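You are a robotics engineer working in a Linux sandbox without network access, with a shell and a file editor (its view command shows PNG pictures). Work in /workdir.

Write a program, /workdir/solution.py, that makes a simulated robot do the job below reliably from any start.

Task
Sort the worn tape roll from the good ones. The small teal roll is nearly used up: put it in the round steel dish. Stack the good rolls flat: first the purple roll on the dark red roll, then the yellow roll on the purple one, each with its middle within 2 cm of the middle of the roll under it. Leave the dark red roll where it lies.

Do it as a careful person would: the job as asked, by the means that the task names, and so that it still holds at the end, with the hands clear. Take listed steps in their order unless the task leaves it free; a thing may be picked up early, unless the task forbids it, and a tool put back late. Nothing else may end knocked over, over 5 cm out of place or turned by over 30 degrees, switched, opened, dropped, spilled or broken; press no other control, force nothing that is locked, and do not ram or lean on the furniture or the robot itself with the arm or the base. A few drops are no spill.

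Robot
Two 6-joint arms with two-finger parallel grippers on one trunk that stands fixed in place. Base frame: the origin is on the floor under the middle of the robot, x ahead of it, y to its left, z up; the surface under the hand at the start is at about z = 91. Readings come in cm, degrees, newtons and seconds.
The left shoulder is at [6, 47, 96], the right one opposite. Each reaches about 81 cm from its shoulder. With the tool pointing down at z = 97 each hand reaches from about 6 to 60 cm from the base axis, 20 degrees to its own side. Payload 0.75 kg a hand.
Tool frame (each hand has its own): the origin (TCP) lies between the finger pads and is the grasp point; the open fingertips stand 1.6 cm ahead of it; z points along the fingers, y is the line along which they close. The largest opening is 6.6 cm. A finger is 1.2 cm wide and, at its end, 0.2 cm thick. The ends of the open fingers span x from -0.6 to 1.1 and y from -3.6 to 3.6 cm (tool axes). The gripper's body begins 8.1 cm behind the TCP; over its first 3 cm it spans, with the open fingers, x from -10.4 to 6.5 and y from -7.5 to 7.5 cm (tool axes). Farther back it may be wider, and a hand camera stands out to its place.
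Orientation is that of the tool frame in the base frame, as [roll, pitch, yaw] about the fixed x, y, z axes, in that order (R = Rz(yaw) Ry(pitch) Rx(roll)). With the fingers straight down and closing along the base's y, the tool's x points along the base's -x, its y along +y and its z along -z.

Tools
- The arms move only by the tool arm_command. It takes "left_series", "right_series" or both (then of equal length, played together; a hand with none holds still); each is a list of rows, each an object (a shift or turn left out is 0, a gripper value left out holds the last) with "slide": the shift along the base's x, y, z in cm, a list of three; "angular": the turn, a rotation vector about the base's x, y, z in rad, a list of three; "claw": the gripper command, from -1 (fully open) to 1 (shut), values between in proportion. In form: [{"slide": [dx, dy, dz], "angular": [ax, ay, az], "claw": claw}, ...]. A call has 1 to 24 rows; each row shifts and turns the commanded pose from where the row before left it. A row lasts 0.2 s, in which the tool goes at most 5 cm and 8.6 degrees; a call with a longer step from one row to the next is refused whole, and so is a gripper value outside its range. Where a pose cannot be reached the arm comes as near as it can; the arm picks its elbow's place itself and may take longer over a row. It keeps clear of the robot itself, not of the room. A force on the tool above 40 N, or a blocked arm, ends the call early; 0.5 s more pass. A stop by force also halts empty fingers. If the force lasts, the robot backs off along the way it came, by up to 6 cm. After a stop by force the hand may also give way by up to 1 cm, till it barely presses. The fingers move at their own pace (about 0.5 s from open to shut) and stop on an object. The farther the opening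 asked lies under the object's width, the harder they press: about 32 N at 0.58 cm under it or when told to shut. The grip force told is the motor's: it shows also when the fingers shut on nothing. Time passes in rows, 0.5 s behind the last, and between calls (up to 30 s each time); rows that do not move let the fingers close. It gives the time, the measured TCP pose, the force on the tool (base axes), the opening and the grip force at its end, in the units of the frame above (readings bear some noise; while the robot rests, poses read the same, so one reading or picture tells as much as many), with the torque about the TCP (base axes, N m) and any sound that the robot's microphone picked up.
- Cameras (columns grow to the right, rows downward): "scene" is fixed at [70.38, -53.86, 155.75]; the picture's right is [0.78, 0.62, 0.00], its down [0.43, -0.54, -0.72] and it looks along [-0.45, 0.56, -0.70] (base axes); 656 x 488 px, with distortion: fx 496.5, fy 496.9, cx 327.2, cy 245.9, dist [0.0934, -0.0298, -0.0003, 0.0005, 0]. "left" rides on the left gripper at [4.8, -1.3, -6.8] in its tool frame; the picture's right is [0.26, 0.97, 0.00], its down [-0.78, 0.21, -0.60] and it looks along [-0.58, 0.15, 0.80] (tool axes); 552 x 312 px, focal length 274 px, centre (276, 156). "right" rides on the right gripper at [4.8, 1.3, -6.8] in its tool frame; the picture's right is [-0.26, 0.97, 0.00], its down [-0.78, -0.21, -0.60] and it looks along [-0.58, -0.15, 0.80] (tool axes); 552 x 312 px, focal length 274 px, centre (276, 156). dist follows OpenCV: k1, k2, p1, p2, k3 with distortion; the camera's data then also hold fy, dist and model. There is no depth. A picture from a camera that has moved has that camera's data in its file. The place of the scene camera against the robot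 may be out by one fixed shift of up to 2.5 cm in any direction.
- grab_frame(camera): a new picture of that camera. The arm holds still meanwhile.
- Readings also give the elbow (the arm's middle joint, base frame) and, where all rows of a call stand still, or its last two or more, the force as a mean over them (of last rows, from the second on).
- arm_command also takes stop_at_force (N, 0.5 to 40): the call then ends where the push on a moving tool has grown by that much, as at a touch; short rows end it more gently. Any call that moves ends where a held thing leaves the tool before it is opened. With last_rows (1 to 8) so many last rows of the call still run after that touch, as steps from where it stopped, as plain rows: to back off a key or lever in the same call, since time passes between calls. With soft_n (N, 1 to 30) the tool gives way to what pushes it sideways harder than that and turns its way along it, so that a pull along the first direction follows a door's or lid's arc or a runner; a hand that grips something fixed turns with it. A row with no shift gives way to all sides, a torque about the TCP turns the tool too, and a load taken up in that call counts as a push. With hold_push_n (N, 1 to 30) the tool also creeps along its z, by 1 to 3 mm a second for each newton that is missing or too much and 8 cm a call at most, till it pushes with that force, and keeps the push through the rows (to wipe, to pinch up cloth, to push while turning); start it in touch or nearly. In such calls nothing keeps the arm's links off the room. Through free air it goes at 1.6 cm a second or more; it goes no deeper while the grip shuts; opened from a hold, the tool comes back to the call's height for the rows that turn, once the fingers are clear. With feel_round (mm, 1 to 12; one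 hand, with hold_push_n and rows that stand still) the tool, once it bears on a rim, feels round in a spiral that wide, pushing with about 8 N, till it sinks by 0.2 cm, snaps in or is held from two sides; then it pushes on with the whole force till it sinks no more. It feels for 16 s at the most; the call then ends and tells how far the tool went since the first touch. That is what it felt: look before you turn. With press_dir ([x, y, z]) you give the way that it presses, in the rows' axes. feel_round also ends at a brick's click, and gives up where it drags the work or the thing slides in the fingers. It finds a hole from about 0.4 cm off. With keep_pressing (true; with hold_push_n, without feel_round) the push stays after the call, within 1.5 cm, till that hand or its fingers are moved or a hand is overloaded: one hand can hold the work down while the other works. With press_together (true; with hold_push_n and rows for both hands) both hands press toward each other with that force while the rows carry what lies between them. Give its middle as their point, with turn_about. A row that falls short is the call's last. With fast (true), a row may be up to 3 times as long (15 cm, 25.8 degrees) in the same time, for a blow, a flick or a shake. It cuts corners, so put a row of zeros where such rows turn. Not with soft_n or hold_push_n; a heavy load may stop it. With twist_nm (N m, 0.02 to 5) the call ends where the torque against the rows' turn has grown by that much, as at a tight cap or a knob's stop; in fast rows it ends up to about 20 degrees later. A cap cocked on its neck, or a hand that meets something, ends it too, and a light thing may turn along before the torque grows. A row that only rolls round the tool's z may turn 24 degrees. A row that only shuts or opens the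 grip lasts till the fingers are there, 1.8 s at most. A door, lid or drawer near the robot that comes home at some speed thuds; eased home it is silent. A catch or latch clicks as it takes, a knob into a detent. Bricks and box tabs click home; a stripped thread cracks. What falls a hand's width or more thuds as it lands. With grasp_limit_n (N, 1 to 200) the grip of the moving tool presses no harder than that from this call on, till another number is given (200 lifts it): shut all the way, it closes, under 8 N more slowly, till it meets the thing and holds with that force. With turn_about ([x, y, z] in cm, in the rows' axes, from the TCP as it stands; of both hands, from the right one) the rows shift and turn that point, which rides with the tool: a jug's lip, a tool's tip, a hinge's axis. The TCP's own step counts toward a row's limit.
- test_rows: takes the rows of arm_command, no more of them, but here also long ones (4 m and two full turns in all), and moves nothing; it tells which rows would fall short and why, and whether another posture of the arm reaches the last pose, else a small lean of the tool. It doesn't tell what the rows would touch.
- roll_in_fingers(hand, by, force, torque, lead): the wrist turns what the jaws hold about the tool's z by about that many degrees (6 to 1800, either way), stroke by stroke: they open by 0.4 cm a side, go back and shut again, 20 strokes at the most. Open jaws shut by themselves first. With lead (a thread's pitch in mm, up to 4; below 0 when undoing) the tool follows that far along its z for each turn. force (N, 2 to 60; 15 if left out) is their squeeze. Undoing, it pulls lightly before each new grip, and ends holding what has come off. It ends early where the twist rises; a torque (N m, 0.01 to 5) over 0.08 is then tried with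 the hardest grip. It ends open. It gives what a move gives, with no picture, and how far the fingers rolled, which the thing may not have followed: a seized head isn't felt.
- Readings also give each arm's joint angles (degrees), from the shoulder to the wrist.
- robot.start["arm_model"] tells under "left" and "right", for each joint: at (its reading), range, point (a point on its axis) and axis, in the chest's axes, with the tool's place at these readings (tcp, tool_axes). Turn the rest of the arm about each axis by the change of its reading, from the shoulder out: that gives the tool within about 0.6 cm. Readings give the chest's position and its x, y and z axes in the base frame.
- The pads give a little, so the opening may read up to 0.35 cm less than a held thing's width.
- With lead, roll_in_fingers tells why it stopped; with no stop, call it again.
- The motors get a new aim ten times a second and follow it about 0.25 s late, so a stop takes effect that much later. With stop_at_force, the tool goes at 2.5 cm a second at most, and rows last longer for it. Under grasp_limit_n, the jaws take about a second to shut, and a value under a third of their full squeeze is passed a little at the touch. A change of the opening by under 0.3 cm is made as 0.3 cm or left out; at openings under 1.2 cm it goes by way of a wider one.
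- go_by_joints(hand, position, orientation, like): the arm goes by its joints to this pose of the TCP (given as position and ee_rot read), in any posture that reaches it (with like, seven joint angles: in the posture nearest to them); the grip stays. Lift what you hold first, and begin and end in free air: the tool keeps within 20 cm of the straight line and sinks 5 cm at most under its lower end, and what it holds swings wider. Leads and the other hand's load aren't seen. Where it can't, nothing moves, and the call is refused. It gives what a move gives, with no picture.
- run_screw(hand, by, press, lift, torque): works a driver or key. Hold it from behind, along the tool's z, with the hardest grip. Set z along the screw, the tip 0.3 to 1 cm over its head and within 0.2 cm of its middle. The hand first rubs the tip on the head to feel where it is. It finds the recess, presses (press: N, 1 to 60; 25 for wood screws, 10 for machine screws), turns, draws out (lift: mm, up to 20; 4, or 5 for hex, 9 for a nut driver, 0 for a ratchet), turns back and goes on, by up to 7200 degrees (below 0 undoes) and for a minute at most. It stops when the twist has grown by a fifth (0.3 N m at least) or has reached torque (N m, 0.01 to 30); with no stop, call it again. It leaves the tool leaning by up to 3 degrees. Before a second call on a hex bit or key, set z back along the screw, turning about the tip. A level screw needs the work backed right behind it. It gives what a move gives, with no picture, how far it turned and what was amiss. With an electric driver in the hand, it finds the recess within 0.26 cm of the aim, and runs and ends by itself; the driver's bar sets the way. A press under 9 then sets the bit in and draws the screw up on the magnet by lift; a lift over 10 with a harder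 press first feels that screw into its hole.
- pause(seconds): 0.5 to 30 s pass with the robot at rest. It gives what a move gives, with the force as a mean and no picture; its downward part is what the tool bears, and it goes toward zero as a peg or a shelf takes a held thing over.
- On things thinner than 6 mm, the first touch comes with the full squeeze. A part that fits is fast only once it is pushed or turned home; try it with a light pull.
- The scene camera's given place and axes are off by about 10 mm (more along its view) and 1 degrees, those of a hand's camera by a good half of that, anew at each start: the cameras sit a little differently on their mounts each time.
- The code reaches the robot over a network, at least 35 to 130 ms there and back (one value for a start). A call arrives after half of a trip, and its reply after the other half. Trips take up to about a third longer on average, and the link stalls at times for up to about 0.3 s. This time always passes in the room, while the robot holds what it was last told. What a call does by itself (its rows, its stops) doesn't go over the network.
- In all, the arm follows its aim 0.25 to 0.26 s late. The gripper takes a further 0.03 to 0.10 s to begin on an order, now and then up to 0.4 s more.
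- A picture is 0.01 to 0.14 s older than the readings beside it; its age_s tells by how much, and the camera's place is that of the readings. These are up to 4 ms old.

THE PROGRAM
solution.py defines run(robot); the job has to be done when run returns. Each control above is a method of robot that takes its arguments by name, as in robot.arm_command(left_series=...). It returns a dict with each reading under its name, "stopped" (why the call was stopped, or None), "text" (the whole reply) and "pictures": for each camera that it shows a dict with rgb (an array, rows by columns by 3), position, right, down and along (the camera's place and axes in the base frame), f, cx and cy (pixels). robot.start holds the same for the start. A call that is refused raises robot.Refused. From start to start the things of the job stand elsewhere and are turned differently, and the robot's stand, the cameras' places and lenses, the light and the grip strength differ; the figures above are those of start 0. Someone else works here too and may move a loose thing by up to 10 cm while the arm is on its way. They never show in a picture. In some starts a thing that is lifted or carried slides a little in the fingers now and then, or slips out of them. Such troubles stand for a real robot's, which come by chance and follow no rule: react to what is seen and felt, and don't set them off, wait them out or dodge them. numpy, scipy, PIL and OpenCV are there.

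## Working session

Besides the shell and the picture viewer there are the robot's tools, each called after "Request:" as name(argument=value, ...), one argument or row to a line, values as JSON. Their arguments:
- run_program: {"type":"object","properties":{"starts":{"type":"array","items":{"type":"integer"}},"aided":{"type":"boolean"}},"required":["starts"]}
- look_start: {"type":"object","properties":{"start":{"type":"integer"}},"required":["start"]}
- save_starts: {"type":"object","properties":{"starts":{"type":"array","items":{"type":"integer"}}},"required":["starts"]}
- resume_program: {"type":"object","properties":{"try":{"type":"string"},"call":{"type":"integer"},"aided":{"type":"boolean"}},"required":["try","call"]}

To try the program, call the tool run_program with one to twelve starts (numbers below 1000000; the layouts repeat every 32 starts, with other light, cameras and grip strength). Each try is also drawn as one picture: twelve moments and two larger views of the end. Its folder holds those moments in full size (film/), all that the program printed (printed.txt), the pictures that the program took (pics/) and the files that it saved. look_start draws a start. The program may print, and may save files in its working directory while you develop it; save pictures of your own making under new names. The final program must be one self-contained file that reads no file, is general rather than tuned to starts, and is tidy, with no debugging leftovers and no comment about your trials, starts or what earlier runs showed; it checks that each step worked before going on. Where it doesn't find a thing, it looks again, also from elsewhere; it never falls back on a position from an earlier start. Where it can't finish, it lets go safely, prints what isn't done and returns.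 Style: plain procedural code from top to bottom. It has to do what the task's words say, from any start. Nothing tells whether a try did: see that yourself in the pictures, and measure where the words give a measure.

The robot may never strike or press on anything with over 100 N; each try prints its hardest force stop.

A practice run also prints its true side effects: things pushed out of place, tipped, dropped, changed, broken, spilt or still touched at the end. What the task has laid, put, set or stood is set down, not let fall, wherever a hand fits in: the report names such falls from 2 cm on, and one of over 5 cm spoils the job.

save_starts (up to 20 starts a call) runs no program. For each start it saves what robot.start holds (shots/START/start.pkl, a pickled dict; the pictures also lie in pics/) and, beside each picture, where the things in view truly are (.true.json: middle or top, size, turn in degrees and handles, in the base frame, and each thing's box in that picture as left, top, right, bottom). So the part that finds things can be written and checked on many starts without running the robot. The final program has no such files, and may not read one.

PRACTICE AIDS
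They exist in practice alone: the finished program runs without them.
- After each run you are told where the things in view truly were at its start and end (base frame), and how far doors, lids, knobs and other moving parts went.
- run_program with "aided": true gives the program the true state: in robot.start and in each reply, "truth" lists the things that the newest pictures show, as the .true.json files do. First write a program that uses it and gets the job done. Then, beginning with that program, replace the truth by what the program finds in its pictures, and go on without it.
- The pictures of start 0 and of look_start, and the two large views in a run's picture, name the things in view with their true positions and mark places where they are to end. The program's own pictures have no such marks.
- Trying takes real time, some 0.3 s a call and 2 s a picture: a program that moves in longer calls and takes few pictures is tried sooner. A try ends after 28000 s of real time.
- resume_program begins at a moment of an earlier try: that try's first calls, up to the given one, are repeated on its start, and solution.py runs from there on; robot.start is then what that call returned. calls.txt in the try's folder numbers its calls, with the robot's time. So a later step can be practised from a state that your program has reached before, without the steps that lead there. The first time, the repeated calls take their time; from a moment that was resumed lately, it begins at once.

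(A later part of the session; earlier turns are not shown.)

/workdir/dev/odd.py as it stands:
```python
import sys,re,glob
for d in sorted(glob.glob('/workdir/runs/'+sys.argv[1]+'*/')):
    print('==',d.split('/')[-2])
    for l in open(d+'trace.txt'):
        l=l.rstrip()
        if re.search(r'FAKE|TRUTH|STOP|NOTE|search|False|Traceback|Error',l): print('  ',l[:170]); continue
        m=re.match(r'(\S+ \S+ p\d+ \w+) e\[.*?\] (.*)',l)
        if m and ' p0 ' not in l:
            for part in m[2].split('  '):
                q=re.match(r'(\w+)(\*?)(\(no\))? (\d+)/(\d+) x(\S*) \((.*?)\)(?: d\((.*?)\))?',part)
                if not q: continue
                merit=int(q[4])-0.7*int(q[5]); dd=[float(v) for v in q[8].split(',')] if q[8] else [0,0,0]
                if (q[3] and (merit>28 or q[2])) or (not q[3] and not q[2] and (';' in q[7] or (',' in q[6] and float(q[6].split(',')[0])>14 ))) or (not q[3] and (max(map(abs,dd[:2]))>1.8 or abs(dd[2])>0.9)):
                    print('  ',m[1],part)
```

Request:
run_program(
  starts=[32,33,38,39],
  aided=true,
)

```text
start 32: the program ran to its end; ended at 386 s after 348 calls; force stops 0; side effects: none; picture: runs/013_start32/film.png
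truly, at the start (base frame, cm): tape roll middle [29.2, -2.2, 92.2], turned -90.0 degrees; steel parts dish middle [39.7, 16.9, 93.1], turned -47.0 degrees; tape roll middle [38.3, -19.2, 92.2], turned -12.0 degrees; tape roll middle [44.9, -5.4, 92.2], turned 6.0 degrees; tape roll middle [43.1, -31.4, 92.2], turned -104.0 degrees; 19 mm wrench middle [36.7, -34.6, 91.4], turned -46.0 degrees; 13 mm wrench middle [32.7, -38.9, 91.4], turned -68.0 degrees; drill bit case lid middle [64.5, -3.5, 103.2], turned to -0.0 degrees (shut 0.0, open 105.0); second drawer middle [46.1, -3.9, 75.7], slid to 0.0 (shut 0.0, open 42.0); drill bit case middle [64.5, -3.5, 96.9], turned -88.0 degrees; tool box lid middle [62.7, -38.6, 101.1], turned to -0.0 degrees (shut 0.0, open 105.0); basket middle [64.5, -3.5, 96.2], turned -88.0 degrees; tool box middle [62.8, -38.5, 95.6], turned -68.0 degrees
truly, at the end (base frame, cm): tape roll middle [40.2, 17.3, 93.6], turned -78.0 degrees; steel parts dish middle [39.7, 16.9, 93.1], turned -47.0 degrees; tape roll middle [45.1, -5.1, 94.6], turned -1.0 degrees; tape roll middle [44.9, -4.8, 92.2], turned 6.0 degrees; tape roll middle [45.2, -5.3, 97.0], turned -158.0 degrees; 13 mm wrench middle [32.7, -38.9, 91.4], turned -68.0 degrees; 19 mm wrench middle [36.7, -34.6, 91.4], turned -46.0 degrees; work lamp middle [39.3, -60.8, 96.4], turned -66.0 degrees; tool box lid middle [62.7, -38.6, 101.1], turned to -0.0 degrees (shut 0.0, open 105.0)
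truly, parts that move: drill bit case lid turns from 0 (shut) to 105 (open) degrees: -0 at the start, -0 to -0 on the way, -0 at the end; second drawer slides from 0 (shut) to 420 (open) mm: 0 at the start, 0 to 0 on the way, 0 at the end; tool box lid turns from 0 (shut) to 105 (open) degrees: -0 at the start, -0 to -0 on the way, -0 at the end; first drawer slides from 0 (shut) to 420 (open) mm: 0 at the start, 0 to 0 on the way, 0 at the end
The teal roll slipped out of the fingers.
The purple roll slipped out of the fingers.
The yellow roll slipped out of the fingers.
picks 10 searches 0 moved 6 stops 0 notes 0

start 33: the program ran to its end; ended at 455 s after 372 calls; force stops 0; side effects: none; picture: runs/013_start33/film.png
truly, at the start (base frame, cm): tape roll middle [30.1, -0.9, 92.2], turned 125.0 degrees; steel parts dish middle [38.8, 15.1, 93.1], turned 8.0 degrees; tape roll middle [30.3, -14.2, 92.2], turned 60.0 degrees; tape roll middle [45.6, -3.5, 92.2], turned 173.0 degrees; tape roll middle [46.0, -22.0, 92.2], turned -90.0 degrees; 19 mm wrench middle [36.7, -34.6, 91.4], turned -46.0 degrees; 13 mm wrench middle [32.7, -38.9, 91.4], turned -68.0 degrees; drill bit case lid middle [64.5, -3.5, 103.2], turned to -0.0 degrees (shut 0.0, open 105.0); second drawer middle [46.1, -3.9, 75.7], slid to 0.0 (shut 0.0, open 42.0); drill bit case middle [64.5, -3.5, 96.9], turned -88.0 degrees; basket middle [64.5, -3.5, 96.2], turned -88.0 degrees
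truly, at the end (base frame, cm): tape roll middle [39.2, 15.5, 93.6], turned 167.0 degrees; steel parts dish middle [38.4, 14.7, 93.1], turned 7.0 degrees; tape roll middle [47.5, -3.7, 94.6], turned 59.0 degrees; tape roll middle [47.6, -3.5, 92.2], turned 176.0 degrees; tape roll middle [47.4, -3.7, 97.0], turned -77.0 degrees; 13 mm wrench middle [32.7, -38.9, 91.4], turned -68.0 degrees; 19 mm wrench middle [36.7, -34.6, 91.4], turned -46.0 degrees; work lamp middle [39.3, -60.8, 96.4], turned -66.0 degrees; tool box lid middle [62.7, -38.6, 101.1], turned to -0.0 degrees (shut 0.0, open 105.0); tool box middle [62.8, -38.5, 95.6], turned -68.0 degrees
truly, parts that move: drill bit case lid turns from 0 (shut) to 105 (open) degrees: -0 at the start, -0 to -0 on the way, -0 at the end; second drawer slides from 0 (shut) to 420 (open) mm: 0 at the start, 0 to 0 on the way, 0 at the end; tool box lid turns from 0 (shut) to 105 (open) degrees: -0 at the start, -0 to -0 on the way, -0 at the end; first drawer slides from 0 (shut) to 420 (open) mm: 0 at the start, 0 to 0 on the way, 0 at the end
The teal roll slipped out of the fingers.
The purple roll slipped out of the fingers.
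The yellow roll slipped out of the fingers.
picks 10 searches 0 moved 4 stops 0 notes 0

start 38: the program ran to its end; ended at 435 s after 388 calls; force stops 0; side effects: tape roll was let fall 5 cm into its place; picture: runs/013_start38/film.png
truly, at the start (base frame, cm): tape roll middle [31.5, -0.8, 92.2], turned -91.0 degrees; steel parts dish middle [36.7, 15.6, 93.1], turned -152.0 degrees; tape roll middle [32.2, -12.6, 92.2], turned 159.0 degrees; tape roll middle [45.0, -8.0, 92.2], turned -90.0 degrees; tape roll middle [43.7, -29.0, 92.2], turned 7.0 degrees; 19 mm wrench middle [36.7, -34.5, 91.4], turned -46.0 degrees; 13 mm wrench middle [32.7, -38.9, 91.4], turned -68.0 degrees; drill bit case lid middle [64.5, -3.5, 103.2], turned to -0.0 degrees (shut 0.0, open 105.0); second drawer middle [46.1, -3.9, 75.7], slid to 0.0 (shut 0.0, open 42.0); tool box lid middle [62.7, -38.5, 101.1], turned to -0.0 degrees (shut 0.0, open 105.0); drill bit case middle [64.5, -3.5, 96.9], turned -88.0 degrees; basket middle [64.5, -3.5, 96.2], turned -88.0 degrees; sanding block middle [65.5, -37.0, 103.5], turned -66.0 degrees; tool box middle [62.8, -38.5, 95.6], turned -68.0 degrees
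truly, at the end (base frame, cm): tape roll middle [36.8, 15.8, 93.6], turned -83.0 degrees; steel parts dish middle [36.7, 15.6, 93.1], turned -152.0 degrees; tape roll middle [45.1, -7.8, 94.6], turned 153.0 degrees; tape roll middle [45.1, -7.7, 92.2], turned -90.0 degrees; tape roll middle [44.9, -7.8, 97.0], turned 34.0 degrees; 13 mm wrench middle [32.7, -38.9, 91.4], turned -68.0 degrees; 19 mm wrench middle [36.7, -34.5, 91.4], turned -46.0 degrees; work lamp middle [39.3, -60.8, 96.4], turned -66.0 degrees; tool box lid middle [62.7, -38.5, 101.1], turned to -0.0 degrees (shut 0.0, open 105.0); sanding block middle [65.5, -37.0, 103.5], turned -66.0 degrees
truly, parts that move: drill bit case lid turns from 0 (shut) to 105 (open) degrees: -0 at the start, -0 to -0 on the way, -0 at the end; second drawer slides from 0 (shut) to 420 (open) mm: 0 at the start, 0 to 0 on the way, 0 at the end; tool box lid turns from 0 (shut) to 105 (open) degrees: -0 at the start, -0 to -0 on the way, -0 at the end; first drawer slides from 0 (shut) to 420 (open) mm: 0 at the start, 0 to 0 on the way, 0 at the end
The teal roll slipped out of the fingers.
The purple roll slipped out of the fingers.
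picks 9 searches 0 moved 1 stops 0 notes 0

start 39: the program ran to its end; ended at 380 s after 350 calls; force stops 0; side effects: none; picture: runs/013_start39/film.png
truly, at the start (base frame, cm): tape roll middle [33.5, -3.0, 92.2], turned -26.0 degrees; steel parts dish middle [36.4, 18.5, 93.1], turned -67.0 degrees; tape roll middle [33.1, -15.5, 92.2], turned 148.0 degrees; tape roll middle [45.0, -13.0, 92.2], turned -90.0 degrees; tape roll middle [44.1, -31.2, 92.2], turned -90.0 degrees; 19 mm wrench middle [36.7, -39.5, 91.4], turned -46.0 degrees; 13 mm wrench middle [32.7, -43.9, 91.4], turned -68.0 degrees; tool box lid middle [62.7, -43.5, 101.1], turned to -0.0 degrees (shut 0.0, open 105.0); sanding block middle [65.5, -42.0, 103.5], turned -66.0 degrees; drill bit case lid middle [64.5, -8.5, 103.2], turned to -0.0 degrees (shut 0.0, open 105.0); tool box middle [62.8, -43.5, 95.6], turned -68.0 degrees; second drawer middle [46.1, -8.9, 75.7], slid to 0.0 (shut 0.0, open 42.0); drill bit case middle [64.5, -8.5, 96.9], turned -88.0 degrees; basket middle [64.5, -8.5, 96.2], turned -88.0 degrees; work lamp middle [39.3, -65.8, 96.4], turned -66.0 degrees; lamp button middle [40.3, -68.5, 99.9], slid to -0.0 (shut 0.0, open 0.2)
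truly, at the end (base frame, cm): tape roll middle [36.4, 17.8, 93.6], turned -22.0 degrees; steel parts dish middle [36.4, 18.5, 93.1], turned -67.0 degrees; tape roll middle [44.9, -12.8, 94.6], turned 143.0 degrees; tape roll middle [45.3, -12.8, 92.2], turned -90.0 degrees; tape roll middle [44.7, -12.7, 97.0], turned -138.0 degrees; 19 mm wrench middle [36.7, -39.5, 91.4], turned -46.0 degrees; 13 mm wrench middle [32.7, -43.9, 91.4], turned -68.0 degrees; tool box lid middle [62.7, -43.5, 101.1], turned to -0.0 degrees (shut 0.0, open 105.0); sanding block middle [65.5, -42.0, 103.5], turned -66.0 degrees; lamp button middle [40.3, -68.5, 99.9], slid to -0.0 (shut 0.0, open 0.2); work lamp middle [39.3, -65.8, 96.4], turned -66.0 degrees; tool box middle [62.8, -43.5, 95.6], turned -68.0 degrees; drill bit case lid middle [64.5, -8.5, 103.2], turned to -0.0 degrees (shut 0.0, open 105.0)
truly, parts that move: tool box lid turns from 0 (shut) to 105 (open) degrees: -0 at the start, -0 to -0 on the way, -0 at the end; drill bit case lid turns from 0 (shut) to 105 (open) degrees: -0 at the start, -0 to -0 on the way, -0 at the end; second drawer slides from 0 (shut) to 420 (open) mm: 0 at the start, 0 to 0 on the way, 0 at the end; lamp button slides from 0 (shut) to 2 (open) mm: -0 at the start, -0 to -0 on the way, -0 at the end; first drawer slides from 0 (shut) to 420 (open) mm: 0 at the start, 0 to 0 on the way, 0 at the end
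The purple roll slipped out of the fingers.
The yellow roll slipped out of the fingers.
picks 9 searches 0 moved 4 stops 0 notes 0
```

```bash
cd /workdir && python3 dev/odd.py 013
```

```text
== 013_start32
   30s #22 FAKE drop teal 4.7
   115s #100 FAKE drop purple 6.9
   128s #110 p22 right purple 119/9 x65,61 (41.2,-12.5,94.6;16,-12) d(-0.0,-0.6,-0.2) T20
   130s #112 p23 right purple 124/1 x45 (41.1,-12.5,94.9;17,-13) d(-0.1,-0.6,0.1) T20
   134s #116 p24 right purple 79/5 x80 (41.1,-12.6,94.8;16,-13) d(-0.1,-0.7,0.0) T20
   139s #122 p25 right purple 71/0 x82 (41.0,-12.6,94.8;16,-13) d(-0.2,-0.7,0.0) T20
   189s #166 FAKE drop yellow 4.9
   190s #167 TRUTH purple moved [45.0, -5.4, 94.6] -> [45.6, -3.9, 94.6] tilt 0
   200s #174 p38 right yellow 144/0 x331,307 (42.5,-10.7,95.2;42,-27) d(-0.0,-1.1,-0.7) T49
   202s #176 p39 right yellow 143/0 x454 (41.7,-11.6,95.3;42,-25) d(-0.8,-2.0,-0.6) T49
   207s #180 p40 right yellow 72/5 x493 (41.7,-11.6,95.6;41,-26) d(-0.8,-2.0,-0.3) T49
   216s #192 p41 right yellow 72/5 x422 (41.9,-11.4,95.5;39,-25) d(-0.7,-2.0,-0.4) T48
   216s #192 pick yellow False open [4.29, 6.6]
   223s #198 p42 right yellow 144/0 x378 (41.9,-11.5,95.5;40,-25) d(-0.7,-2.1,-0.4) T48
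   225s #200 p43 right yellow 139/2 x457 (41.6,-11.6,95.4;41,-25) d(-1.0,-2.2,-0.5) T48
   230s #204 p44 right yellow 76/4 x437 (41.7,-11.6,95.6;40,-25) d(-0.9,-2.2,-0.3) T48
   232s #206 TRUTH purple moved [45.9, -3.6, 94.6] -> [46.8, -2.7, 94.8] tilt 3
   232s #206 TRUTH yellow moved [42.6, -9.4, 94.7] -> [42.1, -10.1, 94.1] tilt 31
   233s #207 TRUTH purple moved [46.8, -2.7, 94.8] -> [48.2, -1.0, 94.0] tilt 26
   233s #207 TRUTH yellow moved [42.1, -10.1, 94.1] -> [41.7, -10.9, 94.0] tilt 16
   235s #209 TRUTH yellow moved [41.7, -10.8, 94.2] -> [41.6, -10.2, 93.9] tilt 27
   235s #210 p45 right yellow 71/3 x139,139 (40.9,-11.9,95.0;22,-15) d(-0.7,-1.7,-0.1) T27
   235s #210 pick yellow False open [4.29, 6.6]
   241s #215 p46 right yellow 127/5 x128 (40.9,-11.8,94.9;23,-17) d(-0.8,-2.0,-0.2) T28
   241s #215 p46 right purple 121/1 x247,101 (48.2,-2.2,94.8;-23,17) d(-0.0,-1.2,-0.4) T26
   243s #217 p47 right yellow 83/41 x97 (41.3,-10.9,95.2;26,-18) d(-0.4,-1.1,0.1) T28
   243s #218 p48 right yellow 83/41 x96 (41.3,-10.9,95.2;25,-18) d(-0.4,-1.1,0.1) T28
   243s #218 plan yellow red False {cost=28.50 hand=right skew=45 lean=15} [36.0 -14.0 93.4 0.0 0.0] open [6.58, 6.6]
   248s #222 p49 right yellow 80/4 x129 (41.1,-11.1,95.2;25,-18) d(-0.6,-1.3,0.1) T28
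   254s #229 p50 right yellow 79/0 x204 (41.2,-11.0,95.1;25,-18) d(-0.5,-1.2,0.0) T28
   283s #256 p53 right purple 44/0 x128 (48.8,-0.8,94.9;-24,18) d(0.6,-0.2,-0.3) T27
   285s #258 p54 right purple 126/2 x203 (48.6,-1.1,95.4;-21,15) d(0.4,-0.5,0.2) T27
   288s #261 p55 right purple 81/7 x161 (48.3,-1.3,95.5;-21,15) d(0.1,-0.7,0.3) T27
   291s #264 p56 right purple 66/11 x161 (48.2,-1.3,95.3;-19,13) d(0.1,-0.7,0.0) T24
== 013_start33
   30s #20 FAKE drop teal 4.3
   54s #41 pick teal False open [6.6, 4.0]
   142s #114 FAKE drop purple 3.7
   147s #117 TRUTH purple moved [39.9, -5.9, 93.8] -> [41.8, -6.5, 93.8] tilt 24
   147s #117 TRUTH red moved [45.6, -3.5, 92.2] -> [47.4, -3.9, 92.2] tilt 0
   155s #122 p26 right purple 118/14 x85,88 (41.6,-6.8,94.8;10,-22) d(-0.2,-0.3,-0.2) T24
   157s #124 p27 right purple 113/26 x68 (40.4,-6.6,94.7;11,-18) d(-1.4,-0.1,-0.3) T24
   162s #128 p28 right purple 91/4 x114 (41.1,-6.6,95.1;11,-21) d(-0.7,-0.1,0.1) T24
   164s #130 p29 right purple 91/5 x181 (40.6,-6.6,95.3;11,-21) d(-1.2,-0.1,0.3) T24
   171s #137 p30 right purple 75/2 x185 (40.7,-6.6,95.3;11,-21) d(-1.1,-0.1,0.3) T24
   283s #233 FAKE drop yellow 5.2
   286s #234 TRUTH purple moved [47.5, -3.8, 94.6] -> [47.9, -1.7, 94.6] tilt 0
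   288s #236 TRUTH yellow moved [46.9, -8.7, 94.6] -> [47.3, -11.0, 93.6] tilt 22
   297s #241 p49 right yellow 94/7 x79,69 (47.0,-11.6,94.6;22,-2) d(-0.3,-0.6,-0.2) T22
   297s #241 p49 right purple 119/1 x17,0 (47.7,-1.7,95.8|0.0,-1,-0) d(-0.4,-0.3,0.0)
   299s #243 p50 right yellow 131/3 x93 (47.0,-11.6,94.5;24,-2) d(-0.3,-0.6,-0.3) T22
   299s #244 p51 right yellow 132/1 x120 (46.9,-11.7,94.4;24,-1) d(-0.4,-0.7,-0.4) T22
   299s #244 plan yellow red False {cost=21.00 hand=right skew=20 lean=15} [46.0 -16.0 93.4 0.0 0.0] open [6.56, 6.54]
   304s #248 p52 right yellow 92/7 x124 (46.8,-11.7,94.4;23,-1) d(-0.5,-0.7,-0.4) T22
   311s #255 p53 right yellow 78/14 x150 (46.8,-11.7,94.3;23,-2) d(-0.5,-0.7,-0.5) T22
   349s #287 p57 right red 50/0 x18,18 (47.4,-3.7,93.4|0.5,-9,-0) d(-0.2,-0.2,0.0)
== 013_start38
   30s #22 FAKE drop teal 3.4
   114s #100 FAKE drop purple 4.6
   127s #110 p22 right purple 118/18 x114,107 (39.5,-10.2,95.1;11,-25) d(-0.4,-0.1,-0.0) T26
   129s #112 p23 right purple 123/7 x107 (39.4,-10.5,95.0;10,-24) d(-0.5,-0.4,-0.1) T26
   133s #116 p24 right purple 88/1 x133 (39.6,-10.9,94.8;9,-26) d(-0.3,-0.8,-0.3) T26
   140s #123 p25 right purple 76/1 x190 (39.6,-10.5,94.8;9,-26) d(-0.3,-0.4,-0.3) T26
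   194s #171 FAKE drop yellow 5.0
   195s #172 TRUTH purple moved [45.3, -8.3, 94.6] -> [45.6, -6.9, 94.6] tilt 0
   206s #184 lowered False [-0.2 -0.0 1.0 10.8 -7.2] open [1.21, 6.59]
   230s #206 lowered False [0.2 0.3 0.1 -0.8 0.4] open [1.21, 6.59]
   298s #263 p59 right teal 30/18 x120,8 (36.9,15.2,94.8|-2.3,4,3) d(0.1,-0.6,0.0)
   298s #263 plan yellow red False {cost=21.00 hand=right skew=20 lean=15} [36.0 0.0 93.4 0.0 0.0] open [6.59, 6.59]
== 013_start39
   36s #28 FAKE drop teal 5.5
   92s #81 FAKE drop purple 6.5
   104s #90 p18 right purple 123/7 x80,75 (37.4,-13.7,95.0;-0,-20) d(-0.1,0.0,0.2) T20
   106s #92 p19 right purple 128/8 x59 (37.0,-13.6,94.8;0,-19) d(-0.5,0.1,-0.0) T20
   110s #96 p20 right purple 93/1 x70 (36.9,-13.7,94.5;0,-20) d(-0.6,-0.0,-0.3) T20
   116s #103 p21 right purple 60/1 x99 (37.1,-13.7,94.6;-1,-21) d(-0.4,0.0,-0.2) T20
   118s #104 TRUTH purple moved [37.5, -13.7, 93.6] -> [37.3, -13.1, 93.6] tilt 19
   149s #134 p28 right teal(no) 55/23 x20,19 (35.5,27.0,89.7;1,8) d(-0.9,9.2,-5.1)
   172s #155 FAKE drop yellow 6.6
   173s #156 TRUTH purple moved [44.7, -13.1, 94.6] -> [44.8, -12.5, 94.6] tilt 0
   185s #165 p34 right yellow 104/0 x364,345 (44.1,-20.1,95.7;48,-4) d(-0.1,-1.0,-0.2) T48
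   187s #167 p35 right yellow 137/0 x457 (44.1,-20.4,95.5;49,-4) d(-0.1,-1.3,-0.4) T48
   192s #171 p36 right yellow 93/0 x519 (44.2,-20.3,95.4;48,-4) d(-0.0,-1.2,-0.5) T48
   199s #179 p37 right yellow 62/5 x552 (44.4,-19.7,95.3;48,-4) d(0.0,-1.2,-0.6) T48
   199s #179 pick yellow False open [4.28, 6.57]
   205s #184 p38 right yellow 109/1 x418 (44.0,-19.7,95.4;49,-3) d(-0.3,-1.3,-0.5) T48
   207s #186 p39 right yellow 138/0 x472 (44.1,-20.1,95.4;49,-3) d(-0.2,-1.7,-0.5) T48
   211s #190 p40 right yellow 91/0 x526 (44.2,-20.0,95.4;48,-4) d(-0.1,-1.6,-0.5) T48
   216s #195 TRUTH purple moved [45.2, -11.6, 94.6] -> [45.7, -9.8, 94.9] tilt 8
   216s #195 TRUTH yellow moved [44.4, -18.3, 94.7] -> [43.9, -19.1, 93.8] tilt 25
   216s #196 p41 right yellow 84/9 x180,179 (43.7,-20.4,94.6;25,-4) d(-0.2,-1.3,-0.3) T25
   216s #196 pick yellow False open [4.28, 6.57]
   222s #201 p42 right yellow 123/0 x144 (43.4,-19.7,94.7;27,-4) d(-0.5,-0.8,-0.3) T26
   222s #201 p42 right purple 117/0 x19,0 (45.5,-10.3,95.8|0.1,0,1) d(-0.0,-0.5,0.0)
   224s #203 p43 right yellow 126/4 x133 (43.8,-19.9,94.8;27,-5) d(-0.1,-1.0,-0.2) T26
   224s #204 p44 right yellow 121/8 x147 (43.7,-19.9,94.7;27,-5) d(-0.2,-1.0,-0.3) T26
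   224s #204 plan yellow red False {cost=28.50 hand=right skew=45 lean=15} [34.0 -8.0 93.4 0.0 0.0] open [6.59, 6.57]
   230s #208 p45 right yellow 86/8 x133 (43.8,-20.0,94.8;26,-6) d(-0.1,-1.1,-0.2) T26
   235s #215 p46 right yellow 75/3 x176 (43.8,-19.9,94.7;25,-6) d(-0.1,-1.0,-0.3) T26
   270s #249 p50 right yellow 73/19 x23,23 (34.0,-8.3,93.4|-0.4,3,12) d(-0.2,-0.5,0.0)
```

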